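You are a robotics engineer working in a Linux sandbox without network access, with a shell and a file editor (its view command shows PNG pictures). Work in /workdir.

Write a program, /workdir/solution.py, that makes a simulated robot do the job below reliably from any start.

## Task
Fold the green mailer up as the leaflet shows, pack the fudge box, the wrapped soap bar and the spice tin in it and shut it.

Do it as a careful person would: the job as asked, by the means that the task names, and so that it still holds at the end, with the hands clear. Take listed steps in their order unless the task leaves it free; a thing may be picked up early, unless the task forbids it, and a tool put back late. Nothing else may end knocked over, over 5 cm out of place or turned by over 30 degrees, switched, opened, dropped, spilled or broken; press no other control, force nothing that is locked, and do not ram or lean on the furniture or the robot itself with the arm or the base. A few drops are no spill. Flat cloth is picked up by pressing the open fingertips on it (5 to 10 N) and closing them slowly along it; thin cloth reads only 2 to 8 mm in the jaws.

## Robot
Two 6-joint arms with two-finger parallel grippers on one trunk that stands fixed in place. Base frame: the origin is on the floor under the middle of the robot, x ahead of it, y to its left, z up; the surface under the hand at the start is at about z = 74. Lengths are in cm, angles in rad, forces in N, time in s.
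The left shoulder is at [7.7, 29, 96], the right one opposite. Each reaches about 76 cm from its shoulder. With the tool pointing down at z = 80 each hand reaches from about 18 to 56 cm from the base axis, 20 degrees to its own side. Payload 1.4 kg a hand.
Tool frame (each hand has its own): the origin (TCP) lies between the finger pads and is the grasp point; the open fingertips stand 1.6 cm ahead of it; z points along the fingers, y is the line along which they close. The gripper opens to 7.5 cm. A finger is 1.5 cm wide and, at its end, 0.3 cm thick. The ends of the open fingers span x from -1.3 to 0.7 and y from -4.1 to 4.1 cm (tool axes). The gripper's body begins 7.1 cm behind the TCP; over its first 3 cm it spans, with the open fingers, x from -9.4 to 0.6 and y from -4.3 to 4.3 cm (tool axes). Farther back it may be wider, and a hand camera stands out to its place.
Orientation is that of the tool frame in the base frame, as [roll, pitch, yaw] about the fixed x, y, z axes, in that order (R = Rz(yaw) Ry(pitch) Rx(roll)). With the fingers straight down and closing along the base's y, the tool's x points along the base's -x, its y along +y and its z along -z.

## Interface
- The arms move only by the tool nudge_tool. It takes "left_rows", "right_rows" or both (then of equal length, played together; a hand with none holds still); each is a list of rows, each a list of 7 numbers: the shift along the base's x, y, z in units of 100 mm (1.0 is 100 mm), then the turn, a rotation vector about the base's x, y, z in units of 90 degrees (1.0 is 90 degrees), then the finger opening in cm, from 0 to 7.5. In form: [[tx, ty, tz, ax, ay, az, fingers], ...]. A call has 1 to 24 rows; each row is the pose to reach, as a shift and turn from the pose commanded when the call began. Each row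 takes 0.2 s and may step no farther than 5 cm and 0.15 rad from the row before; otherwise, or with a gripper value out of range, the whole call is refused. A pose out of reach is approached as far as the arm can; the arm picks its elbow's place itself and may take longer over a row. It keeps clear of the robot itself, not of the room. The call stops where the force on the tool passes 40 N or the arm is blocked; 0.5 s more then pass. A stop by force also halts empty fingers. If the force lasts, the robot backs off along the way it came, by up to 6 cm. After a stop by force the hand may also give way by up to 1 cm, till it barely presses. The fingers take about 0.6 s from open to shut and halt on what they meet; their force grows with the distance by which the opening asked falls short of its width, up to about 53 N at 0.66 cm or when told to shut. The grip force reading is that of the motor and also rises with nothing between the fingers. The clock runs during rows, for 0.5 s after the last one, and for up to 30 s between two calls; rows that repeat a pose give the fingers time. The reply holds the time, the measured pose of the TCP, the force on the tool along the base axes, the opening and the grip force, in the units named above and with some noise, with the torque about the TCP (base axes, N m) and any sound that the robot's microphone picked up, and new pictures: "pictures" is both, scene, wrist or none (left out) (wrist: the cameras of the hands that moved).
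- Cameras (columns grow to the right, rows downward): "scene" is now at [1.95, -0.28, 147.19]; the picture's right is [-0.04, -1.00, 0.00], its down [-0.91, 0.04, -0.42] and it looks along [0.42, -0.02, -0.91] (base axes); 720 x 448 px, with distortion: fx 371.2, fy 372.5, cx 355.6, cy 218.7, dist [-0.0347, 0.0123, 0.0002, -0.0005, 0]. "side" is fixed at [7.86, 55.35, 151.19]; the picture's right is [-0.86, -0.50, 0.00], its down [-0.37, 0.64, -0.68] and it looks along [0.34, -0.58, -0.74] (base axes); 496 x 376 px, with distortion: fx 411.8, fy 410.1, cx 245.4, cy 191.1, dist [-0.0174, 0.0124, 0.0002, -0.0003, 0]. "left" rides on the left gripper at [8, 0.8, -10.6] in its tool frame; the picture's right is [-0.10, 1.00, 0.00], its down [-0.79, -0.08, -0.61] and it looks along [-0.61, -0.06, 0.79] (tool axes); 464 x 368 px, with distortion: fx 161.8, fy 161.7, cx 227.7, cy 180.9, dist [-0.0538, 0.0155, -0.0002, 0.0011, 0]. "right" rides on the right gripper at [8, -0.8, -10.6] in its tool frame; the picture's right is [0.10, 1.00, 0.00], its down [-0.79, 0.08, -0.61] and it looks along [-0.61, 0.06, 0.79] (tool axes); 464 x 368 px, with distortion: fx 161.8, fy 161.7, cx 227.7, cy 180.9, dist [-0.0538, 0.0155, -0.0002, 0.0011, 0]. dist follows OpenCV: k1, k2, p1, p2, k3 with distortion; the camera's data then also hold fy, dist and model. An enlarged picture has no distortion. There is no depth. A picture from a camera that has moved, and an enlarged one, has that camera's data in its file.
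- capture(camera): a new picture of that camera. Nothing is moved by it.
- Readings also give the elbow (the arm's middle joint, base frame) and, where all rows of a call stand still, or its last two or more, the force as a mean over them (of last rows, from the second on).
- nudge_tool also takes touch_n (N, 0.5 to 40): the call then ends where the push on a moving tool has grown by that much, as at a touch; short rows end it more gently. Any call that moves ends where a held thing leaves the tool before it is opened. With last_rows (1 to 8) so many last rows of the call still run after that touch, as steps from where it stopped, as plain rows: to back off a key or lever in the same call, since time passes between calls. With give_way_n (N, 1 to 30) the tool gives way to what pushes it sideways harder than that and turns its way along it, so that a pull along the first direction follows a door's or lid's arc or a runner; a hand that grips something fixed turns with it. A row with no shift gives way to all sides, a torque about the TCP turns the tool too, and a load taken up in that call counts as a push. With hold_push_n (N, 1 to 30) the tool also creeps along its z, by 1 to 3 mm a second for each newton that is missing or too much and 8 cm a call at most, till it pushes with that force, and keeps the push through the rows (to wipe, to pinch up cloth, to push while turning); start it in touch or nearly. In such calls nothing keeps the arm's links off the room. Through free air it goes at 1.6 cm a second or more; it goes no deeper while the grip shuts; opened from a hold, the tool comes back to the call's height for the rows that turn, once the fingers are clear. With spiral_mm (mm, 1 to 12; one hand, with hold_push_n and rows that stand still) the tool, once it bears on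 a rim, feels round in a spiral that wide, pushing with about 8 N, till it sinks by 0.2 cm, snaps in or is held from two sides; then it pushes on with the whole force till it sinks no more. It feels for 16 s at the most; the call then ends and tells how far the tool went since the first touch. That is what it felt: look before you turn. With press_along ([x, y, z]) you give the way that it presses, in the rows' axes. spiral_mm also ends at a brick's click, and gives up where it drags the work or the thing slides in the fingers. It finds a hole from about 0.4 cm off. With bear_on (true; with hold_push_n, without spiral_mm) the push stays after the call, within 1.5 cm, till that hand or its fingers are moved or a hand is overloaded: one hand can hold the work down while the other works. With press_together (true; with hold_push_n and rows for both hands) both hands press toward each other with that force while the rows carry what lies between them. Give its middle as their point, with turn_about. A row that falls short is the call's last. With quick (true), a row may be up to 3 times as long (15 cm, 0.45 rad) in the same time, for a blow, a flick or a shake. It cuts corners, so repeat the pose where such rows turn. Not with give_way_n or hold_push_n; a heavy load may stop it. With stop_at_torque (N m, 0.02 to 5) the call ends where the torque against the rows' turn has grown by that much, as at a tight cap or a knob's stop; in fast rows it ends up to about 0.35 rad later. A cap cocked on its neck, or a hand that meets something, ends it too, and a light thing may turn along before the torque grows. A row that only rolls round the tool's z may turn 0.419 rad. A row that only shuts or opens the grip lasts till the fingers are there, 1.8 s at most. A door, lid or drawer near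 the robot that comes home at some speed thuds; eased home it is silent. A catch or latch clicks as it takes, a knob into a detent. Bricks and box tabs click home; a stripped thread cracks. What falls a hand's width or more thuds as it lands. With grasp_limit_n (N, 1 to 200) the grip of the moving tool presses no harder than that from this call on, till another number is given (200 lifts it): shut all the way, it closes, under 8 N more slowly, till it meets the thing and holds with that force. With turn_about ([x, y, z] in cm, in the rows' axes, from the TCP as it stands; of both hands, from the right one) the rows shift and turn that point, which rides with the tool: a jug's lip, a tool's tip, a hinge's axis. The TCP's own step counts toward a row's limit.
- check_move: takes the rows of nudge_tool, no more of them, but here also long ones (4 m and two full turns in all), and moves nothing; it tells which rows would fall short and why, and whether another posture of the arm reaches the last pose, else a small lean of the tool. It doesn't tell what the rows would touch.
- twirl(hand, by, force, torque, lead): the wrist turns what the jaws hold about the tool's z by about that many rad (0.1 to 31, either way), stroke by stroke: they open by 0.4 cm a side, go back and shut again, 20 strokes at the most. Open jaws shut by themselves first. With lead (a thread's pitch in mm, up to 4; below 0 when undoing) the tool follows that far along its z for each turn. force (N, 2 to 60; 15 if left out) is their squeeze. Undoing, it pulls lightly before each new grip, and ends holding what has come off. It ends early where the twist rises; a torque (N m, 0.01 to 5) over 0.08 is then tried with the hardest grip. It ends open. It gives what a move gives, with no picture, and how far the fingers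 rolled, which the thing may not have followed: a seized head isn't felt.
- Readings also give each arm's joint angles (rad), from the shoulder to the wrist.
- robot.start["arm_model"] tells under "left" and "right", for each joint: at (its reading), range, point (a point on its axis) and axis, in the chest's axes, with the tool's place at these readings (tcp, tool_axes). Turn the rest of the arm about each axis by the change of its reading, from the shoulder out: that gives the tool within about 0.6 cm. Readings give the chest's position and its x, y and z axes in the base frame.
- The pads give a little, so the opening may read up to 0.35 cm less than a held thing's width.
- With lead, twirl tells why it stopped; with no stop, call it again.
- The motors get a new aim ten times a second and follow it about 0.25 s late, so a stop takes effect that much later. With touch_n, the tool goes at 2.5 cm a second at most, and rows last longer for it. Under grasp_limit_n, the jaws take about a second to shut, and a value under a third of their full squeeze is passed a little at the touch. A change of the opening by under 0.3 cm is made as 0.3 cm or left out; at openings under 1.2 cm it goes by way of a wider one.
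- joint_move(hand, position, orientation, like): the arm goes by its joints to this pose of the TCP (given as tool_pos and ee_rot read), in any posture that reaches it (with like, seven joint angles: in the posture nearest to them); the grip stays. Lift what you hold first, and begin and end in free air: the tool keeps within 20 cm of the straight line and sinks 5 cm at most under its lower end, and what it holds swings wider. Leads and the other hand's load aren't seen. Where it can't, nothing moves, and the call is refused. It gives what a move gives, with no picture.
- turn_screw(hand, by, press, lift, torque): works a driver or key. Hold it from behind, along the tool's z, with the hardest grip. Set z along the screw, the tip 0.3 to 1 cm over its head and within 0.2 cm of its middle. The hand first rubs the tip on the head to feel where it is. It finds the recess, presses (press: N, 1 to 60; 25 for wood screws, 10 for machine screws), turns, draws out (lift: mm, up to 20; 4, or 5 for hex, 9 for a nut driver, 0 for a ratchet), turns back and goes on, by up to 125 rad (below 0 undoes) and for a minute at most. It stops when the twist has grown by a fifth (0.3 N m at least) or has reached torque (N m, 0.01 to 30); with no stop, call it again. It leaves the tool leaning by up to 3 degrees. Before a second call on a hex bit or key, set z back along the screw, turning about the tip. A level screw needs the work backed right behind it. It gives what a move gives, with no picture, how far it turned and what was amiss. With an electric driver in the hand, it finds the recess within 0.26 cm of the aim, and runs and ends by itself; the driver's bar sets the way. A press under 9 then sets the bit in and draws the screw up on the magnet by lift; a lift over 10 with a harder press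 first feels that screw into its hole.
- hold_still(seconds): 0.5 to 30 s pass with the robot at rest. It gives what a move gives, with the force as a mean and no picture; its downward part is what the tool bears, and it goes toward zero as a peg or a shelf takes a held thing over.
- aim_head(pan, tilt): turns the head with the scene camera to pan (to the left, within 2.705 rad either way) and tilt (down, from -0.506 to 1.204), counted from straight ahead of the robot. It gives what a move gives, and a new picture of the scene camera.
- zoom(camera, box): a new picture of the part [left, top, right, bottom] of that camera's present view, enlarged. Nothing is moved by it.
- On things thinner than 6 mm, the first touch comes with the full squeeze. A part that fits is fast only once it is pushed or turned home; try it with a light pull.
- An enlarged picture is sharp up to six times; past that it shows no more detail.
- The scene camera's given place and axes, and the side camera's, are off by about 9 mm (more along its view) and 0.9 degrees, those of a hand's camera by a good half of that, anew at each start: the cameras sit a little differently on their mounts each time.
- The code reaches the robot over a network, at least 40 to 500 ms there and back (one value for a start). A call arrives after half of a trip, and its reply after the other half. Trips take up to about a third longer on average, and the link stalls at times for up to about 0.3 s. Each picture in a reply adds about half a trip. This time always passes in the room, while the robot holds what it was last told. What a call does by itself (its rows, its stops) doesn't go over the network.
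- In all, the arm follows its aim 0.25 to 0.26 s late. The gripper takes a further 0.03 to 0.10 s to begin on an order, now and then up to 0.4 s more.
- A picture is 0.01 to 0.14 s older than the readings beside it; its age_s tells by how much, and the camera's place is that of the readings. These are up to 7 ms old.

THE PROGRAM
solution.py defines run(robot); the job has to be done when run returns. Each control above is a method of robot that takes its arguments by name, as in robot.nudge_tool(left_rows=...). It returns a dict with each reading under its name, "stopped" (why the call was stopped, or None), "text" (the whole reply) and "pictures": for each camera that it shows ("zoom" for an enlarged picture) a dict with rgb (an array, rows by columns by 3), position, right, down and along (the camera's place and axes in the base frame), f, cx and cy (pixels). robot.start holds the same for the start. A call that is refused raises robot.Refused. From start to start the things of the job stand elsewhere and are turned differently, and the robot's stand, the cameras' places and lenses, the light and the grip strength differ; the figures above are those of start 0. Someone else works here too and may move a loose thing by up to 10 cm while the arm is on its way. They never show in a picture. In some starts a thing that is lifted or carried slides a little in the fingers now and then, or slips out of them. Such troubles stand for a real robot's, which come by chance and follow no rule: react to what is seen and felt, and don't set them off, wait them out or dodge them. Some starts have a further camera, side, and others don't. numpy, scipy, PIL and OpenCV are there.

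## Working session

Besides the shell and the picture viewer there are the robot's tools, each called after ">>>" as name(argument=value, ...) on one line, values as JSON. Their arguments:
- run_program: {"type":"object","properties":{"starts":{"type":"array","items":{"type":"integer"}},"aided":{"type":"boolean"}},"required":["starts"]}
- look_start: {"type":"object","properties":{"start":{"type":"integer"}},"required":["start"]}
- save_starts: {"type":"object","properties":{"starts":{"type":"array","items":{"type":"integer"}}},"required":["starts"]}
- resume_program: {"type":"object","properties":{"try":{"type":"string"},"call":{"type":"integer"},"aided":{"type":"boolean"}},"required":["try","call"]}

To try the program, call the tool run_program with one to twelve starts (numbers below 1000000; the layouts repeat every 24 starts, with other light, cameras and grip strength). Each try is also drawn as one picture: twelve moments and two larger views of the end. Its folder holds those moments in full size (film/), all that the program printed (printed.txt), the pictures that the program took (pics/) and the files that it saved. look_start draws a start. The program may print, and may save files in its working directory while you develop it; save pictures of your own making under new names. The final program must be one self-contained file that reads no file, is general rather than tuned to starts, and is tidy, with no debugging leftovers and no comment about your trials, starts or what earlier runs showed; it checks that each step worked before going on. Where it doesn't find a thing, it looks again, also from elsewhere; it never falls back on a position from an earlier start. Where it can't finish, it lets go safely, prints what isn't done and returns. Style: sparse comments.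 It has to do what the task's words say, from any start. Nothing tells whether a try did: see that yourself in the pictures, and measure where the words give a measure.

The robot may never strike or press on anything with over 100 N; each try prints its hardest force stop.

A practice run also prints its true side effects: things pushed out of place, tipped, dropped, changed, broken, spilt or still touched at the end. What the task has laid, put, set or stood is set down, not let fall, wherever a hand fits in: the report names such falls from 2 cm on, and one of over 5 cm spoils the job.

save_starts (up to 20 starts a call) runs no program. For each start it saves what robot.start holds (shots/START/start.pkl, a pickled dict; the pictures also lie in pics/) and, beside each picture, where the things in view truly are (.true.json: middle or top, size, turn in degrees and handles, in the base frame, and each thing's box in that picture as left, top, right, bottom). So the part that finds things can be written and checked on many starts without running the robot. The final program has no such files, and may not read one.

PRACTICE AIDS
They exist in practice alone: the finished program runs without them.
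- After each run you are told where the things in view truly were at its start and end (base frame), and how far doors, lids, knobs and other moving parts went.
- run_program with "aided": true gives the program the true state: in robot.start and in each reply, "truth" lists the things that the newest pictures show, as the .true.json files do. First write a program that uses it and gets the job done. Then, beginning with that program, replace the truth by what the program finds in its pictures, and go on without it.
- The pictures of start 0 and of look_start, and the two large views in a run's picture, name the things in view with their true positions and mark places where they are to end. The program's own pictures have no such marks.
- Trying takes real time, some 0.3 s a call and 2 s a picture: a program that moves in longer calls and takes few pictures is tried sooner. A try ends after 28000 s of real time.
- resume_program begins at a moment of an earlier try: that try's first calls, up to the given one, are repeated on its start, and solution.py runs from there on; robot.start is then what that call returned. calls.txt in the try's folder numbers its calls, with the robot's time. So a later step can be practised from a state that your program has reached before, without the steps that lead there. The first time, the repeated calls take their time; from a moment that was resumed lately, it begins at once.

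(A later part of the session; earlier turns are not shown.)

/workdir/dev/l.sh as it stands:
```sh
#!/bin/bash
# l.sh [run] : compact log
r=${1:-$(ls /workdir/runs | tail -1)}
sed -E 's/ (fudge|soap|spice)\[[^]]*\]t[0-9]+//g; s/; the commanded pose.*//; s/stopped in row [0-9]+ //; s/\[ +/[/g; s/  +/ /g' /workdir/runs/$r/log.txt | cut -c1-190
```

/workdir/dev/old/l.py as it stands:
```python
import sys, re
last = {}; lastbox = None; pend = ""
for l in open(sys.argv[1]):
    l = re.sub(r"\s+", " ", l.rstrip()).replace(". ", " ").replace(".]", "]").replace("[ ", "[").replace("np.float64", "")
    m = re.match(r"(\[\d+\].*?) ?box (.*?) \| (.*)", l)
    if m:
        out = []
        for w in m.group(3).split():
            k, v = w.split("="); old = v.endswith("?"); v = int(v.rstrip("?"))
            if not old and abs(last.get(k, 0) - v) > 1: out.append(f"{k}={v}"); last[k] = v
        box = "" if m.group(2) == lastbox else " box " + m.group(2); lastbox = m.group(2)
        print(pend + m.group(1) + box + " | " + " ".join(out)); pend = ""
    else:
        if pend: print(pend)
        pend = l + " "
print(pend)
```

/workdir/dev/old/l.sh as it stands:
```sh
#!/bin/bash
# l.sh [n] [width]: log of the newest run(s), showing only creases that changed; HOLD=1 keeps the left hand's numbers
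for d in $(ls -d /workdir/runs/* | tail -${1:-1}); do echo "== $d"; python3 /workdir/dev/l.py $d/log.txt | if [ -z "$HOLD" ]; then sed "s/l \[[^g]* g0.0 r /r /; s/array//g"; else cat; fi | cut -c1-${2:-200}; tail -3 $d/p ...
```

View /workdir/runs/123_start383/film.png

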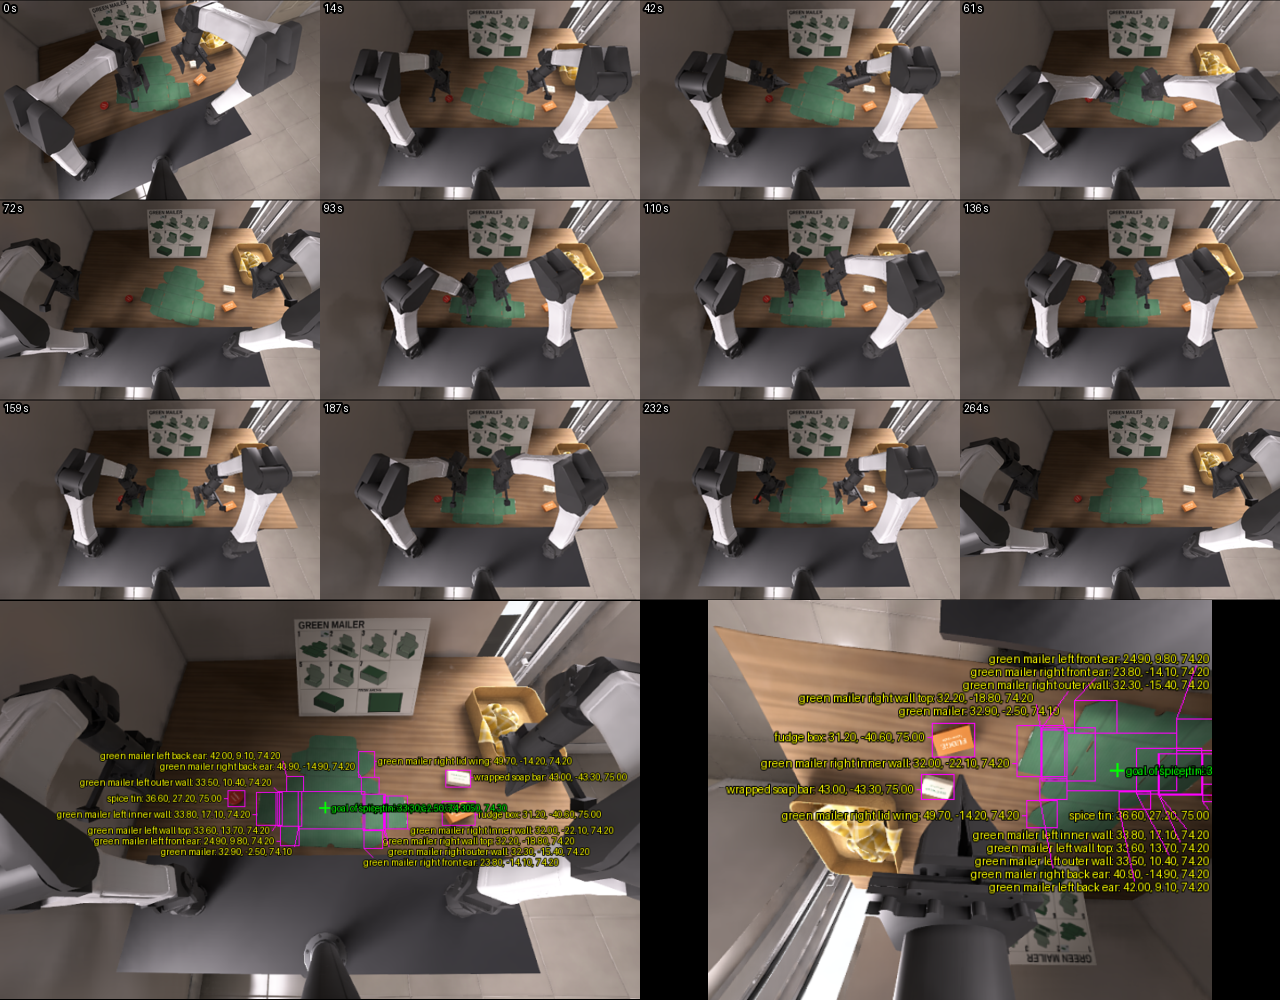

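```bash
cd /workdir; for r in 119_start339 123_start370 123_start364; do echo $r; dev/l.sh $r | awk '/^== 2/{p=1} /^== 3/{p=0} p' | head -32; done; cat src/b_model.py
```

```text
119_start339
== 2 start_creases () call 99 t 159
 [100] l[21.7 -0.2 6.5] d[-0.1 0.2 -0. ] g7.5 r[21.7 -0.1 6.2] d[-0.1 0.1 0.2] g7.5 | 
 [101] l[18. -0.7 2.5] d[0.1 0.7 0.4] g7.5 r[18. -0.2 2.8] d[0.1 0.2 0.1] g7.5 | 
 [102] l[17.4 -0.1 1.7] d[0.1 0.1 0.1] g0.2 r[17.3 -0. 1.7] d[0.1 0. 0.2] g0.2 | LT=6 LI=52 RT=5 RI=51
 [104] l[16.1 -10.4 1.9] d[0.2 -0.7 -0.4] g0.2 r[18.9 -6.3 1.8] d[0.2 -0.6 -0.3] g0.2 | box(30.7,-0.1,-0) base=7 back=3 lid=3 LO=-4 LT=3 LI=43 RO=-4 RI=43
 [105] l[16.3 -10.9 1.8] d[0. -0.2 -0.3] g2.4 r[19.1 -6.6 1.8] d[-0. -0.3 -0.3] g2.4 | box(30.0,0.0,-1) base=0 back=-1 LI=40 RT=2 RI=38
 [106] l[16.1 -12.1 1.7] d[0.2 1. 0.2] g2.4 r[19. -7.7 1.9] d[0. 0.8 0. ] g2.4 | 
 [107] l[16.3 -11.4 1.7] d[0. 0.3 0.2] g0.2 r[19.1 -7. 1.8] d[-0. 0.1 0.1] g0.2 | LI=42 RI=43
 [109] l[16.6 -8.3 1.5] d[0.1 0.4 0.3] g0.2 r[18.9 -3.9 1.6] d[-0.2 0.3 0.2] g0.2 | box(33.3,-0.1,-1) back=12
 [110] l[17.8 0.5 1.5] d[-0. 0.3 0.3] g2.5 r[18. 0.6 1.6] d[-0.1 0.2 0.2] g2.5 | base=14 LI=40 RI=38
 [111] l[23.6 -0.1 7.4] d[-0. 0.1 -0. ] g3.9 r[23.6 -0. 7.4] d[-0.1 0. -0. ] g4.1 | 
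LOOK[113] (33.4,-0.0,-2) s0.93 base=14 back=14 LT=19 LI=19 RT=19 RI=18
== 2 start_creases () call 113 t 197
 [114] l[21.9 -0.1 6.1] d[-0.2 0.1 0.3] g7.5 r[21.9 -0.4 6.1] d[-0.2 0.4 0.3] g7.5 | 
 [115] l[18.1 -0.2 2.8] d[-0. 0.2 0. ] g7.5 r[18.1 -0.2 2.8] d[-0. 0.2 0. ] g7.5 | 
 [116] l[17.2 0.1 1.5] d[0.2 -0.1 0.3] g0.2 r[17.2 -0.3 1.8] d[0.3 0.3 -0. ] g0.2 | box(33.2,0.2,-2) base=4 lid=0 LO=-0 LI=53 RO=-0 RI=54
 [118] l[17.3 -3.6 2.2] d[0.4 -0.3 -0.6] g0.2 r[17.5 -2.6 2.1] d[0.4 -0.4 -0.6] g0.2 | box(30.3,0.2,-0) base=7 front=6 LI=40 RI=41
 [119] l[17.5 -3.5 2. ] d[0.2 -0.4 -0.5] g2.4 r[17.8 -2.7 1.9] d[0.1 -0.3 -0.4] g2.4 | base=12 LO=-4 RO=-4 RI=39
 [120] l[17.7 -4.7 1.8] d[0.1 0.8 0.1] g2.4 r[17.8 -3.8 1.9] d[0. 0.8 0. ] g2.4 | 
 [121] l[17.6 -4.2 2. ] d[0.1 0.3 -0.1] g0.2 r[17.8 -3.1 2. ] d[0.1 0.1 -0.1] g0.2 | box(30.4,-0.2,1) base=2
 [123] l[17.4 -1.8 1.8] d[0.4 1.2 0.1] g0.2 r[17.7 -0.3 1.8] d[0.1 0.7 -0. ] g0.2 | box(32.9,0.1,2)
 [124] l[17.6 0.4 1.7] d[0.2 0.4 0.1] g2.5 r[17.8 0.6 1.8] d[0.1 0.2 -0. ] g2.5 | box(33.4,0.1,2) base=14
 [125] l[23.6 0.1 7.4] d[0. -0.1 -0.1] g3.9 r[23.7 0.1 7.4] d[-0.2 -0.1 -0.1] g4.0 | 
LOOK[127] (33.5,0.2,1) s0.92 base=14 front=5 back=15 LT=19 LI=19 RT=18 RI=18
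== 20 bend_flap ('right',) call 474 t 1013
 [475] r[1.1 5.4 25.3] d[0.4 0.2 -0.1] g7.5 | hinge[6. 17.2] rear[8.9 26.6] front[1.9 24. ]
 [476] r[1.5 5.9 20.2] d[0. 0.2 -0. ] g7.5 | hinge[6. 17.2] rear[9.5 21.3] front[2.3 19.2]
 [477] r[1.2 5.9 20.2] d[0.3 0.1 0. ] g0.2 | box(42.8,-1.1,2) back=90 lid=6 flap=5 hinge[6.4 17.2] rear[6. 20.2] front[5.8 20.1]
 [478] r[1.3 7.4 17.2] d[0.2 0. -0.4] g0.2 | base=9 lid=1 flap=92 hinge[10.6 17. ] rear[7.5 17.3] front[7.4 17.1]
 [479] r[1.4 6.6 14. ] d[0.1 0.5 1. ] g2.1 | base=3 flap=138 hinge[9.2 17.1] rear[6.7 15. ] front[6.4 12.9]
 [480] r[1.6 -1.9 19.9] d[-0.1 0. 0.1] g7.0 | base=0 flap=71 hinge[8.3 17.2] rear[0.6 22.4] front[-4.4 17.4]
LOOK[482] (42.8,-1.1,1) s0.81 left right front=89 back=89 flap=73 LW=67 RW=69
123_start370
== 2 start_creases () call 83 t 135
 [84] l[21.8 -0.8 6. ] d[-0.2 0.8 0.4] g7.5 r[21.7 -0.1 6.1] d[-0. 0.1 0.3] g7.5 | 
 [85] l[18.1 0.1 2.7] d[-0. -0.1 0.1] g7.5 r[18. -0.6 2.5] d[0. 0.6 0.3] g7.5 | 
 [86] l[17.3 0.5 1.7] d[0.2 -0.5 0.2] g0.2 r[17.4 -0.1 1.7] d[0. 0.1 0.2] g0.2 | box(32.1,-1.4,11) LT=7 LI=49 RT=5 RI=51
 [88] l[18.8 2.4 1.7] d[0.4 -0.7 -0.2] g0.2 r[15.8 -4.5 1.6] d[0.1 -0.6 -0.1] g0.2 | box(30.4,-0.0,0) base=6 front=10 back=3 LO=-3 LI=41 RO=-4 RI=43
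 [89] l[19.1 2. 1.8] d[0.1 -0.3 -0.3] g2.4 r[15.8 -4.9 1.7] d[-0. -0.2 -0.2] g2.4 | base=0 back=0 LT=3 LI=35 RI=40
 [90] l[19.2 1. 1.8] d[0. 0.6 0.1] g2.4 r[15.7 -6. 1.8] d[0.1 0.8 0.1] g2.4 | box(29.8,-0.1,2)
 [91] l[19.2 1.7 1.8] d[0. -0. 0.1] g0.2 r[16. -5.3 1.7] d[-0.2 0.2 0.2] g0.2 | box(30.1,0.1,1) LI=40 RI=43
 [93] l[18.9 4.3 1.6] d[-0.3 0.6 0.3] g0.2 r[16.4 -2.6 1.6] d[0. 0.7 0.2] g0.2 | box(32.8,0.2,1) base=3 back=13
 [94] l[18. 0.7 1.6] d[-0.1 0.1 0.2] g2.5 r[17.9 0.5 1.6] d[-0.1 0.3 0.2] g2.5 | box(33.4,0.2,1) base=14 LI=36 RI=40
 [95] l[23.7 0.2 7. ] d[-0.2 -0.2 0.3] g4.0 r[23.7 0.2 7.3] d[-0.1 -0.2 0.1] g3.9 | 
LOOK[97] (33.4,0.2,1) s0.89 base=14 front=10 back=14 LT=20 LI=16 RT=19 RI=21
== 20 bend_flap ('right',) call 457 t 984
 [458] r[0.9 5.1 25.2] d[0.6 -0. 0. ] g7.5 | hinge[5.5 17.2] rear[8.6 26.5] front[1.6 23.9]
 [459] r[1.3 5.4 20.4] d[0.2 0.3 -0.2] g7.5 | hinge[5.5 17.2] rear[9. 21.4] front[1.8 19.4]
 [460] r[1.2 5.3 20.4] d[0.3 0.2 -0.2] g0.2 | box(42.8,-0.6,1) lid=5 flap=6 hinge[5.7 17.2] rear[5.4 20.4] front[5.2 20.4]
 [461] r[1.1 7.5 17.1] d[0.4 -0.1 -0.3] g0.2 | base=14 lid=1 flap=95 hinge[10.8 16.7] rear[7.6 17.2] front[7.5 17. ]
 [462] r[1.5 6.4 13.3] d[-0. 0.6 1.7] g2.1 | base=8 lid=-2 flap=141 hinge[9.8 16.9] rear[6.6 14.4] front[6.2 12.3]
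 [463] r[1.5 -1.8 19.7] d[-0. -0.1 0.3] g7.0 | base=0 flap=74 hinge[7. 17.2] rear[0.7 22.2] front[-4.3 17.2]
LOOK[465] (42.9,-0.7,2) s0.76 left right front=89 back=89 flap=74 LW=69 RW=68
== 21 close_lid ('right',) call 465 t 1006
 [466] l[18.3 4.9 14.8] d[-0.3 -0.1 -0. ] g4.5 r[18.3 5. 14.5] d[-0.3 -0.1 0.2] g4.5 | 
 [467] l[14.1 4.2 12.6] d[-0.1 0.6 0.4] g4.5 r[14. 4.2 12.4] d[-0. 0.7 0.6] g4.5 | 
 [468] l[13.9 5.1 12.7] d[0.1 -0.3 0.3] g4.5 r[13.9 5.3 13. ] d[0.1 -0.5 0. ] g4.5 | 
 [469] l[13.9 4.7 13.1] d[0.1 0.2 -0.1] g4.5 r[13.9 4.8 13. ] d[0.1 0.1 0. ] g4.5 | 
 [470] l[6.7 4.9 12.8] d[-0.6 -0.2 0.2] g2.1 r[6.8 5. 12.9] d[-0.7 -0.3 0.2] g2.1 | LW=142 RW=141 hinge[5.9 17.2] rear[4. 12.9] front[6.1 12.9]
 [471] l[6.5 -0.2 9.4] d[-0.4 0.1 0.5] g2.1 r[6.6 0.1 9.3] d[-0.5 -0.2 0.6] g2.1 | back=91 lid=48 RI=89 RW=144
 [472] r[18. -0.5 11. ] d[-0. -0.1 0.2] g3.6 | RW=88 hinge[-2.8 13.7] rear[-1.7 9.6] front[0.7 12.4]
LOOK[473] (42.6,-0.8,3) s0.81 left right front=89 back=89 lid=50 flap=70 LW=90 RW=89 ERR LW:90/144
 [475] r[2.4 -3.4 16.5] d[0.2 0.1 -0.1] g7.5 | hinge[-2.5 13.7] rear[0.2 17.1] front[-7.1 15.8]
 [476] r[2. -2.8 12.4] d[-0.5 0.1 0.2] g7.5 | hinge[-2.5 13.7] rear[0.9 13.1] front[-6.5 11.8]
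 [477] r[1.8 -0.9 10. ] d[-0.3 0.1 -0.3] g5.9 l[6.4 0.1 9.6] d[-0.2 0.1 0.3] g2.1 | box(42.7,-0.7,3) flap=110 hinge[-2.6 13.5] rear[2.1 10. ] front[-3.8 10. ]
123_start364
== 2 start_creases () call 104 t 162
 [105] l[21.7 -0.1 6.4] d[-0. 0.1 0. ] g7.5 r[21.8 -0.3 6.2] d[-0.1 0.3 0.3] g7.5 | 
 [106] l[17.8 -0.6 2.5] d[0.3 0.6 0.3] g7.5 r[18. 0. 2.9] d[0.1 -0. -0. ] g7.5 | 
 [107] l[17.4 0.1 1.8] d[0.1 -0.1 0.1] g0.2 r[17.4 0.4 1.8] d[0.1 -0.4 0.1] g0.2 | LT=5 LI=51 RT=6 RI=52
 [109] l[11. -8.4 1.6] d[-0.2 -0.7 -0.1] g0.2 r[23.6 -0.3 1.8] d[0.4 -0.8 -0.3] g0.2 | box(30.6,0.3,-0) base=5 front=10 LO=-4 LI=44 RO=-4 RI=42
 [110] l[10.9 -8.8 1.7] d[-0.1 -0.2 -0.2] g2.4 r[23.9 -0.8 1.8] d[0.1 -0.3 -0.3] g2.4 | box(30.2,0.3,-0) base=0 RT=3 RI=37
 [111] l[10.6 -9.9 1.8] d[0.2 0.8 0.2] g2.4 r[24. -1.8 1.9] d[-0. 0.7 0. ] g2.4 | 
 [112] l[10.8 -9.3 1.7] d[-0. 0.2 0.2] g0.2 r[23.9 -1. 2. ] d[0.1 -0.1 -0.1] g0.2 | RI=41
 [114] l[11.4 -6.8 1.6] d[0.2 1. 0.2] g0.2 r[23.4 1.4 1.7] d[-0.1 0.8 0.1] g0.2 | box(32.9,0.2,-0) base=3 back=12
 [115] l[17.9 0.6 1.7] d[-0. 0.2 0.2] g2.5 r[17.8 0.5 1.7] d[0.1 0.3 0.1] g2.5 | box(33.4,0.2,-0) base=14 LT=2 LI=42 RI=37
 [116] l[23.6 -0. 7.3] d[-0.1 0. 0. ] g4.1 r[23.5 -0.1 7.4] d[0. 0.1 -0. ] g3.9 | 
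LOOK[118] (33.6,0.1,-0) s0.88 base=14 front=9 back=14 LO=-4 LT=19 LI=22 RT=19 RI=16
== 20 bend_flap ('right',) call 572 t 1173
 [573] r[1.2 5.6 25.3] d[0.3 0.2 -0.1] g7.5 | hinge[6. 17.2] rear[9.1 26.7] front[2. 24.]
 [574] r[1.4 5.8 20.2] d[0.1 0.4 0. ] g7.5 | hinge[6. 17.2] rear[9.4 21.2] front[2.2 19.2]
 [575] r[1.1 5.8 20.2] d[0.4 0.3 -0. ] g0.2 | box(42.0,-0.4,4) lid=5 flap=5 hinge[6. 17.3] rear[5.9 20.2] front[5.7 20.2]
 [576] r[1. 7.4 17.1] d[0.5 0. -0.3] g0.2 | base=10 lid=1 flap=92 hinge[10.4 17. ] rear[7.5 17.2] front[7.4 17. ]
 [577] r[1.4 6.6 13.8] d[0.1 0.4 1.2] g2.2 | base=4 flap=137 hinge[9.4 17.1] rear[6.8 14.9] front[6.4 12.8]
 [578] r[1.5 -1.8 20. ] d[0. -0.1 0.1] g7.0 | base=0 flap=70 hinge[8.1 17.2] rear[0.7 22.5] front[-4.3 17.5]
LOOK[580] (42.2,-0.6,4) s0.81 left right front=89 back=89 flap=70 LW=69 RW=68
== 21 close_lid ('right',) call 580 t 1195
 [581] l[18.1 4.9 14.5] d[-0.1 0.2 0.2] g4.5 r[18.1 5. 14.6] d[-0.1 0.1 0.2] g4.5 | 
 [582] l[13.8 4.6 13. ] d[0.2 0.5 0.1] g4.5 r[13.8 4.5 12.5] d[0.2 0.6 0.6] g4.5 | 
 [583] l[13.8 5.6 13.1] d[0.2 -0.5 -0.1] g4.5 r[13.9 5.5 13.1] d[0.1 -0.4 -0. ] g4.5 | 
 [584] l[14. 5.1 13.1] d[-0. 0. -0.1] g4.5 r[13.9 5. 13.3] d[0.1 0.1 -0.2] g4.5 | 
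 [585] l[6.7 5.1 12.4] d[-0.6 -0.2 0.7] g2.1 r[6.7 5.2 13.1] d[-0.6 -0.3 -0. ] g2.1 | box(42.4,-0.4,4) LW=142 RW=140 hinge[6.3 17.2] rear[4.2 13.1] front[6.3 13.1]
 [586] l[6.6 -0. 9.3] d[-0.5 -0.1 0.7] g2.1 r[6.5 -0.2 9.4] d[-0.4 0.1 0.6] g2.1 | box(41.7,-0.6,4) back=91 lid=48 RW=143
 [587] r[18. -0.3 11.1] d[-0. -0.3 0.1] g3.6 | RW=88 hinge[-3. 13.7] rear[-1.5 9.7] front[0.8 12.5]
LOOK[588] (41.7,-0.6,4) s0.75 left right front=89 back=89 lid=51 flap=69 LW=90 RW=88 ERR LW:90/143
 [590] r[2.5 -3.3 16.5] d[0.1 -0.1 -0.1] g7.5 | hinge[-2.5 13.7] rear[0.4 17.2] front[-6.9 15.8]
 [591] r[1.9 -2.8 12.3] d[-0.4 0.2 0.3] g7.5 | hinge[-2.5 13.7] rear[0.9 13. ] front[-6.5 11.7]
 [592] r[1.5 -0.8 10. ] d[-0. 0.1 -0.4] g5.9 l[6.4 0.5 9.5] d[-0.3 -0.1 0.5] g2.1 | box(41.9,-0.5,6) flap=108 hinge[-2.4 13.6] rear[2.1 10. ] front[-3.8 10. ]
# ---------------------------------------------------------------- the mailer
# Its axes: u along it to the right, v toward the lid, z up. Each panel has its parent, a point and
# the direction of its crease, and its outline on the flat blank. The base's own fold is how far it
# rocks back under the lid's weight.

def blank_panels():
    def mirrored(half):
        return half + [(-u, v) for u, v in half[::-1]]

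    notch = [(1.05 * np.cos(a), -11.8 + 1.05 * np.sin(a)) for a in rad([72, 36, 0])]
    panels = {
        "base": (None, (0, 5.65), (-1, 0), mirrored([(9.8, -5.65), (9.8, 5.65)])),
        "front": ("base", (0, -5.65), (-1, 0), mirrored(notch + [(9.5, -11.8), (9.5, -5.65)])),
        "back": ("base", (0, 5.65), (1, 0), mirrored([(9.5, 5.65), (9.5, 11.75)])),
        "lid": ("back", (0, 11.75), (1, 0), mirrored([(8.73, 11.75), (8.73, 22.8)])),
        "flap": ("lid", (0, 22.8), (1, 0), mirrored([(8.26, 22.8), (8.26, 26.2), (7.9, 27.25), (7.2, 27.95), (6.2, 28.3)])),
    }
    ear = [(9.5, 6.1), (14.3, 6.1), (14.76, 6.55), (14.76, 9.98), (12.25, 11.4), (9.5, 11.62)]
    wing = [(8.73, 11.95), (10.15, 12.5), (11.25, 13.2), (12.35, 14.35), (13.3, 15.7), (13.93, 16.85), (13.93, 20.28), (8.73, 22.17)]
    for h, s in SIDE.items():
        for name, parent, outline in (
                ("outer", "base", [(9.8, -5.8), (15.93, -5.8), (15.93, 5.8), (9.8, 5.8)]),
                ("top", h + " outer", [(15.93, -5.42), (16.57, -5.42), (16.57, 5.42), (15.93, 5.42)]),
                ("inner", h + " top", [(16.57, -5.39), (22.56, -5.07), (22.56, 5.07), (16.57, 5.39)]),
                ("front ear", "front", [(u, -v) for u, v in ear[::-1]]), ("back ear", "back", ear), ("wing", "lid", wing)):
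            panels[h + " " + name] = (parent, (s * outline[0][0], 0), (0, -s), [(s * u, v) for u, v in outline[::s]])
    return panels


CARD = 0.3
PANELS = blank_panels()
NAMES = list(PANELS)
PARENTS = [NAMES.index(p[0] or "base") for p in PANELS.values()]
HINGES = np.array([twist(vec(*p[1], 0), vec(*p[2], 0)) for p in PANELS.values()])
OUTLINES = [np.array(p[3]) for p in PANELS.values()]
SIDE_PARTS = ("outer", "top", "inner", "front ear", "back ear")
WINGS = [h + " wing" for h in HANDS]


def panel_map():
    """Which panel covers each millimetre of the blank (-1: none)."""
    cells = np.full((640, 640), -1, np.int16)
    for i, outline in enumerate(OUTLINES):
        cv2.fillPoly(cells, [np.round((outline[:, ::-1] + 32) * 80).astype(np.int32)], i, shift=3)
    return cells


PANEL_MAP = panel_map()


def panel_at(uv):
    cell = np.clip(uv * 10 + 320.5, 0, 639).astype(int)
    return PANEL_MAP[cell[..., 0], cell[..., 1]]


def placements(states):
    """The panels' frames for states of x, y, turn and the creases' folds (cm and degrees)."""
    T = swings(HINGES, rad(states[..., 3:]))
    T[..., 0, :, :] = swings(twist(TCP, Z), rad(states[..., 2] - 90)) @ T[..., 0, :, :]
    T[..., 0, :2, 3] += states[..., :2]
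    T[..., 0, 2, 3] += TABLE + CARD / 2
    for i in range(1, len(NAMES)):
        T[..., i, :, :] = T[..., PARENTS[i], :, :] @ T[..., i, :, :]
    return T


class Mailer:
    """Where the mailer lies, and how far each crease is folded."""

    def __init__(self, state):
        self.state = np.r_[state, np.zeros(len(NAMES) + 3 - len(state))]
        self.x, self.y, self.turn = self.state[:3]
        self.origin, self.R = vec(self.x, self.y, TABLE), rot(Z, self.turn - 90)

    def __getitem__(self, crease):
        return self.state[NAMES.index(crease) + 3]

    def roll(self, h):
        return self[h + " top"] + self[h + " inner"]

    @property
    def latched(self):
        return [h for h in HANDS if self[h + " outer"] > 78 and self.roll(h) > 160]

    def folded(self, folds):
        return Mailer(np.r_[self.state[:3], [folds.get(name, self[name]) for name in NAMES]])

    def at(self, x, y, turn=0):
        return Mailer(np.r_[x, y, turn, self.state[3:]])

    def pitched(self, degrees, lift):
        """Tipped over its back crease, or for a negative angle over its front crease."""
        new, pivot, R = copy.copy(self), Y * np.copysign(5.65, degrees), rot(X, -degrees)
        new.origin, new.R = self.point(pivot - R @ pivot + Z * lift), self.R @ R
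        return new

    def point(self, local):
        return self.origin + local @ self.R.T

    def local(self, point, hand="right"):
        return (point - self.origin) @ self.R * vec(SIDE[hand], 1, 1)

    def surface(self):
        uv = np.mgrid[-23:23:0.6, -12:29:0.6].reshape(2, -1).T
        panel = panel_at(uv)
        return carried(placements(self.state)[panel], np.c_[uv, np.zeros(len(uv))])[panel >= 0]

    def goal(self, hand, point, z, x, grip=None, force=(0, 0, 0), at=TIP):
        """Brings the tool's point `at` to a point. It is given for the right hand; the left gets the mirror image."""
        mirror = vec(SIDE[hand], 1, 1)
        R = self.R @ frame(mirror * z, mirror * x)
        return Goal(self.point(mirror * point) - R @ (at * vec(1, SIDE[hand], 1)), R, grip, self.R @ (mirror * force))


# ---------------------------------------------------------------- ways through free air

class Room:
    """Distances to the table, the robot's front, some points and some balls."""
    CORNER, CELLS = vec(8, -64, TABLE), (80, 128, 44)

    def __init__(self, points, balls=((), ())):
        free = np.ones(self.CELLS, bool)
        cells = np.round(points - self.CORNER).astype(int)
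        free[tuple(cells[((cells >= 0) & (cells < self.CELLS)).all(1)].T)] = False
        for centre, radius in zip(*balls):
            low, high = (np.clip(centre - self.CORNER + way * radius + 0.5, 0, self.CELLS).astype(int) for way in (-1, 1))
            block = tuple(map(slice, low, high))
            free[block] &= norm(np.moveaxis(np.mgrid[block], 0, -1) + self.CORNER - centre, axis=-1) > radius
        self.distance = ndimage.distance_transform_edt(free).astype(np.float32) - 0.2

    def clearance(self, points):
        cells = np.clip(points - self.CORNER + 0.5, 0, np.array(self.CELLS) - 1).astype(int)
        front = np.maximum(points[..., 0] - 14.5, points[..., 2] - 90)
        beyond = np.maximum(points[..., 2] - TABLE - self.CELLS[2], 0)
        return np.minimum(self.distance[cells[..., 0], cells[..., 1], cells[..., 2]] + beyond,
                          np.minimum(points[..., 2] - TABLE + 0.7, front))

    def route(self, arm, goal, load=()):
        """Goals that take the arm to a goal: straight by its joints if that is clear, else by two postures on the way."""
        kin, grip = arm.kin, max(arm.grip, goal.grip)
        start, end = arm.want, kin.reach(goal)[0]
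        blend = np.array([ramp(np.linspace(0, 3, 37), range(4), row) for row in np.eye(4)]).T

        def costs(vias):
            nodes = np.concatenate([np.tile(start, (len(vias), 1, 1)), vias, np.tile(end, (len(vias), 1, 1))], 1)
            points, radii = kin.spheres(blend @ nodes, grip, load)
            danger = np.maximum(2.4 + 0.3 * radii - (self.clearance(points) - radii), 0).max(-1) ** 3
            steps = norm(np.diff(points[:, :, ::6], axis=1), axis=-1).max(-1)
            return steps.sum(-1), (steps * 2 * (danger[:, 1:] + danger[:, :-1])).sum(-1)

        best = np.linspace(start, end, 4)[1:3]
        if costs(best[None])[1][0] < 6:
            return [Goal(goal.p, goal.R, goal.grip, q=end)]
        outward = -Y * SIDE[arm.hand]
        near = [[q] + [kin.solve(p + shift, R, q)[0] for shift in
                       (-7 * R[:, 2], 9 * Z, 10 * outward + 4 * Z, 6 * Z - 7 * X, 16 * outward + 10 * Z - 5 * X)]
                for q in (start, end) for p, R in [kin.pose(q)]]
        vias = np.array([best] + [[a, b] for a in near[0] for b in near[1]])
        noise, low = np.random.default_rng(0), np.maximum(kin.low + 0.06, [-9, -9, 0.5, -9, -9, -9])
        for spread in np.geomspace(0.25, 0.04, 9):
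            kept = vias[np.argsort(sum(costs(vias)))[:4]]
            changes = noise.normal(size=(10, 4, 2, 6)) * (noise.random((10, 4, 2, 6)) < 0.5) * vec(0.5, 0.6, 0.7, 1, 1, 1.5)
            vias = np.r_[kept, np.clip(kept + spread * changes, low, kin.high - 0.06).reshape(-1, 2, 6)]
        return [Goal(*kin.pose(q), opening, q=q) for q, opening in zip((*vias[np.argmin(sum(costs(vias)))], end), (grip, grip, goal.grip))]
```

```bash
cd /workdir; cat src/d_eyes.py; ls runs/123_start383/pics | grep left.png | head -30
```

```text
# ---------------------------------------------------------------- the cameras

def camera_pose(picture):
    axes = np.stack([picture["right"], picture["down"], picture["along"]], 1)
    return np.array(picture["position"], float), Rotation.from_matrix(axes).as_matrix()


def change_between(pose, other):
    return np.r_[(other[0] - pose[0]) @ pose[1], rotvec(pose[1].T @ other[1])]


class Eyes:
    """The cameras. The flat blank serves as a gauge for how they and the arms truly sit."""
    HEAD_DOUBT, HAND_DOUBT = np.repeat([1, 0.016], 3), np.repeat([1, 0.1], 3)

    def __init__(self, body):
        self.body, self.robot, self.fix = body, body.robot, np.zeros(6)
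        self.told = {h: change_between(body.arm[h].reading, camera_pose(self.robot.start["pictures"][h])) for h in HANDS}
        self.mount = dict(self.told)

    def balls(self):
        """What the robot hides with its arms and its chest."""
        chest = np.linspace((7.8, -33, 100), (7.8, 33, 100), 23), np.full(23, 4.8)
        centres, radii = map(np.concatenate, zip(chest, *(arm.kin.spheres(arm.q, arm.width) for arm in self.body.arm.values())))
        return centres, radii * 1.15 + 0.4

    def survey(self, pan=0.0, tilt=1.12):
        picture = self.robot.aim_head(pan=pan, tilt=tilt)["pictures"]["scene"]
        self.head = camera_pose(picture)
        self.wide = View(picture, nudged(self.head, self.fix), self.balls())
        return self.wide

    def close_up(self, points, margin=3):
        pixels = self.wide.pixels(np.concatenate([points + margin * (X + Y), points - margin * (X + Y)]))
        box = np.r_[np.clip(pixels.min(0), 0, self.wide.size - 60), np.clip(pixels.max(0), 60, self.wide.size)]
        picture = self.robot.zoom(camera="scene", box=[int(v) for v in box])["pictures"]["zoom"]
        return View(picture, nudged(camera_pose(picture), self.fix), self.balls())

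    def wrist(self, h):
        picture, arm = self.robot.capture(camera=h)["pictures"][h], self.body.arm[h]
        p, R = camera_pose(picture)
        tool = R @ turned(self.told[h][3:]).T
        arm.q = arm.nominal.solve(p - tool @ self.told[h][:3], tool, arm.q)[0]
        return View(picture, nudged(arm.kin.pose(arm.q), self.mount[h]), self.balls())

    def gauge_head(self, blank):
        view = self.close_up(blank.surface(), 4)
        found = view.resect(blank, view.pose, (25, 15, 8, 4, 3, 3), self.HEAD_DOUBT * 2)
        if found is None:
            raise Stuck("the mailer doesn't look like a flat blank")
        (p, R), turn = found[0], -np.degrees(rotvec(found[0][1] @ self.head[1].T)[2])
        self.fix = change_between(self.head, (blank.origin + rot(Z, turn) @ (p - blank.origin), rot(Z, turn) @ R))
        return blank.at(blank.x, blank.y, blank.turn + turn)

    def sight(self, h, blank):
        view = self.wrist(h)
        found = view.resect(blank, view.pose, (25, 25, 15, 15, 8, 4, 3, 3), self.HAND_DOUBT)
        return [(self.body.arm[h].q, *found)] if found else []

    def gauge_arm(self, h, sights):
        """The joints' offsets, the shift and tilt of the arm's foot, and the camera's seat that explain the sights."""
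        doubt, usual = np.repeat([0.04, 2, 0.007, 0.5, 0.008], [6, 3, 2, 3, 3]), np.eye(17)[10] * -0.017

        def model(c):
            seat = change_between((TCP, np.eye(3)), nudged(nudged((TCP, np.eye(3)), self.told[h]), c[11:]))
            return self.body.arm[h].nominal.corrected(c[:6], c[6:9], c[9:11]), seat

        def misses(c):
            kin, seat = model(c)
            seen = [weight @ change_between(pose, nudged(kin.pose(q), seat)) for q, pose, weight in sights]
            return np.concatenate(seen + [(c - usual) / doubt])

        return model(least_squares(misses, usual, loss="soft_l1", f_scale=2, x_scale=doubt).x)

    def gauge_arms(self, blank, sights):
        """Fits both arms, then shifts everything so that the readings are right on the whole."""
        errors = []
        for h, arm in self.body.arm.items():
            arm.kin, self.mount[h] = self.gauge_arm(h, sights[h])
            errors += [arm.kin.pose(q)[0] - arm.nominal.pose(q)[0] for q, _, _ in sights[h]]
        shift = -np.mean(errors, 0) * (X + Y)
        for arm in self.body.arm.values():
            arm.kin = arm.kin.corrected(0, shift, (0, 0))
        self.fix[:3] += shift @ self.head[1]
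        return blank.at(blank.x + shift[0], blank.y + shift[1], blank.turn)

    def mailer(self, guesses, changed):
        """Looks where the mailer should be, and then over the whole table."""
        for attempt in range(3):
            self.near = self.close_up(np.concatenate([m.surface() for m in guesses]), 5)
            found, support = follow(self.near, guesses, changed)
            if support > 0.6 - 0.07 * attempt:
                return found
            wide = self.survey()
            guesses = [locate(wide, m, range(-90, 91, 5))[1] for m in guesses[:2] + [found]]
            changed = NAMES if attempt else changed
        raise Stuck("the mailer isn't seen standing on its base")

    def goods(self, kinds, places):
        """Looks at each part of the table under its own exposure, and then from the hands, till all goods are plain to see."""
        candidates, found = [], []
        for source in (-33, 33, 0, *HANDS):
            outlines = Outlines(self.wrist(source) if source in HANDS else self.close_up(vec((40, source, TABLE + 1)), 22))
            candidates += [good for kind in sorted(set(kinds)) for good in outlines.candidates(kind, places)]
            missing, found = list(kinds), []
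            for good in sorted(candidates, key=lambda good: -good.support):
                if good.kind in missing and not any(map(good.overlaps, found)):
                    missing.remove(good.kind)
                    found.append(good)
            if not missing and found[-1].support > 0.48:
                break
        return found


000_left.png
008_left.png
012_left.png
015_left.png
019_left.png
022_left.png
026_left.png
030_left.png
034_left.png
039_left.png
043_left.png
047_left.png
050_left.png
```

```bash
cd /workdir; cat src/c_vision.py; grep -H '^gauge' runs/*/log.txt | awk '{print $1,$3,$5}' | grep -v '12, 12}'
```

```text
# ---------------------------------------------------------------- pictures

def edge_samples(step=0.7):
    """Points along the panels' outlines: the panel, the place, the direction, the kind of edge, and its crease."""
    rings = list(enumerate(OUTLINES))
    rings += [(0, vec(u, v) + vec((-0.22, 1), (0.22, 1), (0.22, -1), (-0.22, -1))) for u in (-9.17, 9.17) for v in (-2.95, 2.95)]
    found = []
    for panel, ring in rings:
        for a, b in zip(ring, np.roll(ring, -1, 0)):
            along, count = unit(b - a), max(1, round(norm(b - a) / step))
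            for point in a + (b - a) * (np.arange(count)[:, None] + 0.5) / count:
                beyond = panel_at(point + vec(along[1], -along[0]) * vec(0.15, 0.5, 0.9)[:, None])
                kind = "cut" if beyond[0] in (-1, panel) else "crease"
                found.append((panel, [*point, 0], [*along, 0], "rim" if (beyond < 0).all() else kind, max(panel, beyond[0])))
    return map(np.array, zip(*found))


EDGE_PANEL, EDGE_POINT, EDGE_ALONG, EDGE_KIND, EDGE_CREASE = edge_samples()


def nudged(pose, change):
    return pose[0] + pose[1] @ change[:3], pose[1] @ turned(change[3:])


class View:
    def __init__(self, picture, pose, balls=((), ())):
        self.pose, self.dist = pose, picture.get("dist")
        self.focus, self.centre = vec(picture["f"], picture.get("fy", picture["f"])), vec(picture["cx"], picture["cy"])
        self.image = cv2.GaussianBlur(picture["rgb"].astype(np.float32), (0, 0), 0.8)
        self.size = np.array(self.image.shape[1::-1])
        self.hidden = np.zeros(self.image.shape[:2], np.uint8)
        for centre, radius in zip(*balls):
            self.hide(centre, radius)

    def hide(self, centre, radius):
        toward = centre - self.pose[0]
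        if toward @ self.pose[1][:, 2] > radius:
            ring = frame(toward, self.pose[1][:, 0])[:, :2] @ np.array(cos_sin(np.arange(0, 360, 30)))
            cv2.fillPoly(self.hidden, [self.pixels(centre + ring.T * radius).astype(np.int32)], 1)

    def pixels(self, points, pose=None):
        p, R = pose or self.pose
        seen = (points - p) @ R
        x, y = (seen[..., i] / np.maximum(seen[..., 2], 0.5) for i in (0, 1))
        if self.dist is not None:
            k1, k2, p1, p2 = self.dist[:4]
            r = np.minimum(x * x + y * y, 4)
            gain = 1 + k1 * r + k2 * r * r
            x, y = x * gain + 2 * p1 * x * y + p2 * (r + 2 * x * x), y * gain + 2 * p2 * x * y + p1 * (r + 2 * y * y)
        return np.stack([x, y], -1) * self.focus + self.centre

    def sample(self, image, pixels):
        return cv2.remap(image, pixels.astype(np.float32), None, cv2.INTER_LINEAR, borderMode=cv2.BORDER_REPLICATE)

    def cells(self, pixels):
        return tuple(np.moveaxis(np.clip(pixels + 0.5, 0, self.size - 1).astype(int), -1, 0)[::-1])

    def shows(self, pixels):
        return ((pixels > 3) & (pixels < self.size - 4)).all(-1) & (self.hidden[self.cells(pixels)] == 0)

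    def from_above(self, grid, height):
        """The logarithms of the colours at a grid of places at that height, and where they are in view."""
        pixels = self.pixels(np.dstack([grid, np.full(grid.shape[:2], TABLE + height)]))
        return np.log(self.sample(self.image, pixels) + 4), self.shows(pixels)

    def rim(self, points, along, pose, reach):
        """Where green gives way to another colour near these points of an outline."""
        at = self.pixels(points, pose)
        way = self.pixels(points + 0.05 * along, pose) - at
        way /= norm(way, axis=1, keepdims=True) + 1e-9
        out, steps = way[:, ::-1] * (-1, 1), np.arange(-reach - 2, reach + 2.1, 0.5)
        line = at[:, None] + out[:, None] * steps[:, None]
        colour = sum(self.sample(self.image, line + way[:, None] * k) for k in (-1, 0, 1)) / 3 + 3
        excess, green = colour[..., 1] - colour[..., 0], np.log(colour[..., 1] / colour[..., 0])
        fall = excess[:, 2:-4] - excess[:, 4:-2]
        score = fall * (green[:, :-6] > 0.2) * (green[:, 6:] < 0.15) * np.exp(-(steps[3:-3] / reach) ** 2)
        i, k = np.arange(len(at)), np.clip(score.argmax(1), 1, score.shape[1] - 2)
        before, peak, after = (fall[i, k + j] for j in (-1, 0, 1))
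        offset = steps[k + 3] + 0.5 * np.clip(0.5 * (before - after) / np.minimum(before - 2 * peak + after, -1e-3), -1, 1)
        found = at + out * offset[:, None]
        return (score[i, k] > 2) & self.shows(found) & ((points - pose[0]) @ pose[1][:, 2] > 3), found, out

    def resect(self, blank, pose, reaches, doubt):
        """The camera's pose as the flat blank's outline tells it, and the weight that this has."""
        points = blank.point(EDGE_POINT[EDGE_KIND == "rim"] + Z * CARD)
        along, change = EDGE_ALONG[EDGE_KIND == "rim"] @ blank.R.T, np.zeros(6)
        for reach in reaches:
            good, found, out = self.rim(points, along, nudged(pose, change), reach)

            def misses(c):
                return np.r_[((self.pixels(points[good], nudged(pose, c)) - found[good]) * out[good]).sum(1), 0.3 * c / doubt]

            fit = least_squares(misses, change, loss="cauchy", f_scale=max(0.5, reach / 5), x_scale=doubt, max_nfev=12)
            change = fit.x
        if (np.abs(fit.fun) < 0.5).sum() < max(60, 0.7 * good.sum()):
            return None
        spread = np.linalg.inv(fit.jac.T @ fit.jac) * 0.5 ** 2 + np.diag(np.repeat([0.06, 0.002], 3) ** 2)
        return nudged(pose, change), np.linalg.cholesky(np.linalg.inv(spread)).T


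CELL = 0.25
GRID = np.moveaxis(np.mgrid[10:90:CELL, -62:62:CELL], 0, -1)


def silhouette(view, mailer):
    """What the mailer covers of the table's grid, as this view sees it."""
    cover, eye = np.zeros(GRID.shape[:2], np.uint8), view.pose[0]
    for T, outline in zip(placements(mailer.state), OUTLINES):
        corners = carried(T, np.c_[outline, np.zeros(len(outline))]) - eye
        ground = (eye + corners * (TABLE + CARD - eye[2]) / corners[:, 2:])[:, :2]
        cv2.fillPoly(cover, [np.round((ground - GRID[0, 0])[:, ::-1] / CELL * 8).astype(np.int32)], 1, shift=3)
    return cover


def locate(view, mailer, turns):
    """Shifts and turns the mailer to where its silhouette covers the green best."""
    colour, shown = view.from_above(GRID, CARD)
    green = (np.clip((colour[..., 1] - colour[..., 0] - 0.17) * 10, -1, 1) * shown).astype(np.float32)[::2, ::2]
    best = (-np.inf, mailer)
    for turn in turns:
        trial = mailer.at(42, 0, mailer.turn + turn)
        cover = silhouette(view, trial)[::2, ::2].astype(np.float32)
        kernel = (1.5 * cover - 0.5 * cv2.dilate(cover, np.ones((7, 7))))[:140, 54:194]
        match = cv2.filter2D(green, -1, kernel, anchor=(70, 64), borderType=cv2.BORDER_CONSTANT)
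        i, j = np.unravel_index(match.argmax(), match.shape)
        best = max(best, (match[i, j] / cover.sum(), trial.at(*GRID[2 * i, 2 * j], trial.turn)), key=lambda b: b[0])
    return best


def table_edge(view, mailer):
    """How far ahead the bare top begins."""
    colour, shown = view.from_above(GRID, 0)
    warm = colour[..., 0] - colour[..., 2]
    bare = shown & (np.abs(GRID[..., 1]) < 42) & (cv2.dilate(silhouette(view, mailer), np.ones((9, 9))) == 0)
    wood = np.median(warm[bare & (np.abs(GRID[..., 0] - mailer.x + 2) < 6)])
    share = ((warm > 0.68 * wood) & bare).sum(1) / np.maximum(bare.sum(1), 1)
    rise = np.convolve(share, np.repeat([1, -1], 12), "same")
    return GRID[np.argmax(rise * (GRID[:, 0, 0] > 13) * (GRID[:, 0, 0] < mailer.x)), 0, 0] + 0.5


def clutter(view, mailer):
    """Points that fill what stands about: the leaflet, known by its green drawings, and large yellowish things."""
    colour, shown = view.from_above(GRID, 0)
    red, blue = (cv2.blur(colour[..., i] - colour[..., 1], (5, 5)) for i in (0, 2))
    rest = shown & (GRID[..., 0] > mailer.x - 8) & (cv2.dilate(silhouette(view, mailer), np.ones((13, 13))) == 0)
    yellow = -blue - red - np.median((-blue - red)[rest & (np.abs(GRID[..., 1]) < 30)])
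    points = [np.zeros((0, 3))]
    for mask, close, least, grow, height in ((red < -0.2, 41, 10, 3, 26), (yellow > 0.12, 13, 60, 0.5, 9)):
        mask = cv2.morphologyEx((mask & rest).astype(np.uint8), cv2.MORPH_OPEN, np.ones((5, 5)))
        count, labels = cv2.connectedComponents(cv2.morphologyEx(mask, cv2.MORPH_CLOSE, np.ones((close, close))))
        for part in (labels == i for i in range(1, count)):
            if (part & (mask > 0)).sum() * CELL ** 2 > least:
                hull = cv2.fillConvexPoly(np.zeros_like(mask), cv2.convexHull(cv2.findNonZero(part.astype(np.uint8))), 1)
                foot = GRID[::4, ::4][ndimage.distance_transform_edt(hull == 0)[::4, ::4] * CELL <= grow]
                points += [np.c_[foot, np.full(len(foot), TABLE + z)] for z in range(height + 1)]
    return np.concatenate(points)


# ---------------------------------------------------------------- the goods
# They are of two kinds: the tin, and the blocks (the fudge box and the soap bar), which are nearly of a size.

HEIGHT, HALF_SIZES = 2, {"tin": [(2.5, 2.5)], "block": [(3.75, 2.25), (3.42, 2.2)]}


def good_outline(half):
    """Points along the four sides of a good's top and of its foot, from its middle, and their outward directions."""
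    along, circular = np.linspace(-0.88, 0.88, 8), half[0] == half[1]
    out = np.dstack(cos_sin(np.arange(4)[:, None] * 90 + 45 * along * circular))
    ring = (out if circular else out + out[..., ::-1] * along[:, None]) * half
    return (np.array([np.dstack([ring, np.full((4, 8), z / 2)]) for z in (HEIGHT, -HEIGHT)]),
            np.array([np.dstack([out, np.zeros((4, 8))])] * 2))


def redness(colours):
    return np.clip(5 * (np.log(colours + 8) @ vec(1, -1.8, 0.8)) - 1, 0, 1)


def unlike_card(colours):
    return colours[..., 1] + 3 < 1.23 * (colours[..., 0] + 3)


class Good:
    def __init__(self, kind, half, centre, axes, support=1.0):
        self.kind, self.half, self.centre, self.axes, self.support = kind, half, centre, axes, support
        self.width = 2 * half[1]

    def surface(self):
        points = np.array([good_outline(self.half)[0] * (s, s, 1) for s in (1, 0.6, 0.2)])
        return self.centre + points.reshape(-1, 3) @ self.axes.T

    def overlaps(self, other):
        return norm((self.surface() - other.centre)[:, :2], axis=1).min() < 1.9


class Outlines:
    """Holds the outlines of goods against the crisp edges of a picture; shadows and wood grain are softer."""
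    WAYS = 12

    def __init__(self, view):
        self.view, self.red, logs = view, redness(view.image), np.log(view.image + 8)
        logs -= cv2.GaussianBlur(logs, (0, 0), 3)
        dx, dy = (cv2.Sobel(logs, cv2.CV_32F, *order) / 8 for order in ((1, 0), (0, 1)))
        grain = cv2.medianBlur(np.uint8(np.minimum(norm(np.dstack([dx, dy]), axis=-1) * 2000, 255)), 41) / 2000
        ways = [map(float, cos_sin(180 * k / self.WAYS)) for k in range(self.WAYS)]
        across = np.array([norm(dy * c - dx * s, axis=-1) - norm(dx * c + dy * s, axis=-1) for c, s in ways])
        strength = (np.maximum(across, 0) / (2.5 * grain + 0.004)) ** 1.5
        self.marks = np.float32(strength / (1 + strength))
        self.spread = np.array([cv2.GaussianBlur(cv2.dilate(mark, np.ones((5, 5))), (0, 0), 1) for mark in self.marks])

    def scores(self, half, centres, axes, marks, every=1):
        """A good must show an edge on each of its sides, and the tin is helped by its red lid."""
        view, (local, out) = self.view, (part[:, :, every // 2::every] for part in good_outline(half))
        turn = axes.swapaxes(-1, -2)[..., None, None, :, :]
        points, way, out = centres[:, None, None, None] + local @ turn, np.cross(Z, out) @ turn, out @ turn
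        at = view.pixels(points)
        way = view.pixels(points + 0.1 * way) - at
        ways = np.round(np.arctan2(way[..., 1], way[..., 0]) * self.WAYS / np.pi).astype(int) % self.WAYS
        seen = (local[..., 2] > 0) | (((view.pose[0] - points) * out).sum(-1) > 0)
        found = np.where(view.shows(at), marks[(ways, *view.cells(at))], 0.25) * seen
        red = self.red[view.cells(0.6 * at[:, 0] + 0.4 * at[:, 0].mean((1, 2), keepdims=True))].mean((1, 2))
        return ((found.sum((1, 2, 3)) / seen.sum((1, 2, 3)) + found.max(1).mean(-1).min(1)) / 2
                + red * (0.25 if half[0] == half[1] else -0.25))

    def fitted(self, kind, half, centre, axes):
        for step, count, marks in ((0.3, 2, self.spread), (0.12, 2, self.marks), (0.05, 1, self.marks)):
            moves = np.mgrid[(slice(-count, count + 1),) * 3].reshape(3, -1).T * step
            centres, turns = centre + moves * (X + Y), Rotation.from_rotvec(moves * Z / 4).as_matrix() @ axes
            scores = self.scores(half, centres, turns, marks) - 0.01 * (moves ** 2).sum(1)
            centre, axes = centres[scores.argmax()], turns[scores.argmax()]
        return Good(kind, half, centre, axes, scores.max())

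    def candidates(self, kind, places, floor=0, least=0.37):
        centres = np.c_[places, np.full(len(places), TABLE + floor + HEIGHT / 2)]
        centres, halves = centres[self.view.shows(self.view.pixels(centres))], HALF_SIZES[kind]
        turns, fits = [rot(Z, turn) for turn in range(0, 1 if kind == "tin" else 180, 12)], []
        scores = np.array([self.scores(np.mean(halves, 0), centres, axes, self.spread, 2) for axes in turns])
        while len(fits) < 24 and scores.max(initial=0) > least:
            k, i = np.unravel_index(scores.argmax(), scores.shape)
            fits += [self.fitted(kind, half, centres[i], turns[k]) for half in halves]
            scores[:, norm(centres - centres[i], axis=1) < 1.6] = 0
        return [good for good in fits if good.support > least]


def slide_in_hand(view, good):
    """How far along its first axis a held good lies from its place, as its ends show against the mailer."""
    slides, shares, tin = np.arange(-35, 36) / 10, np.arange(-26, 27) / 20, good.kind == "tin"
    near, far = vec(good.half[0], 0, 0.4 if tin else -HEIGHT / 2), vec(-good.half[0], 0, HEIGHT / 2)
    points = slides[:, None, None] * X + (near + far) / 2 + shares[:, None] * (near - far) / 2
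    colours = view.sample(view.image, view.pixels(good.centre + points @ good.axes.T))
    match = ((redness(colours) > 0.4 if tin else unlike_card(colours)) == (np.abs(shares) < 1)).mean(1)
    return np.median(slides[match == match.max()]) if match.max() > 0.82 else 0.0


def filling(view, mailer):
    """How many square centimetres of the tray's floor are covered."""
    places = np.moveaxis(np.mgrid[-8.4:8.4:CELL, -3:5:CELL, :1], 0, -1)[:, :, 0] + Z * (CARD + HEIGHT)
    return unlike_card(view.sample(view.image, view.pixels(mailer.point(places)))).sum() * CELL ** 2


runs/091_start22/log.txt:gauge 10, 11}
runs/117_start327/log.txt:gauge 9, 12}
runs/121_start353/log.txt:gauge 12, 11}
runs/123_start383/log.txt:gauge 0, 12}
```

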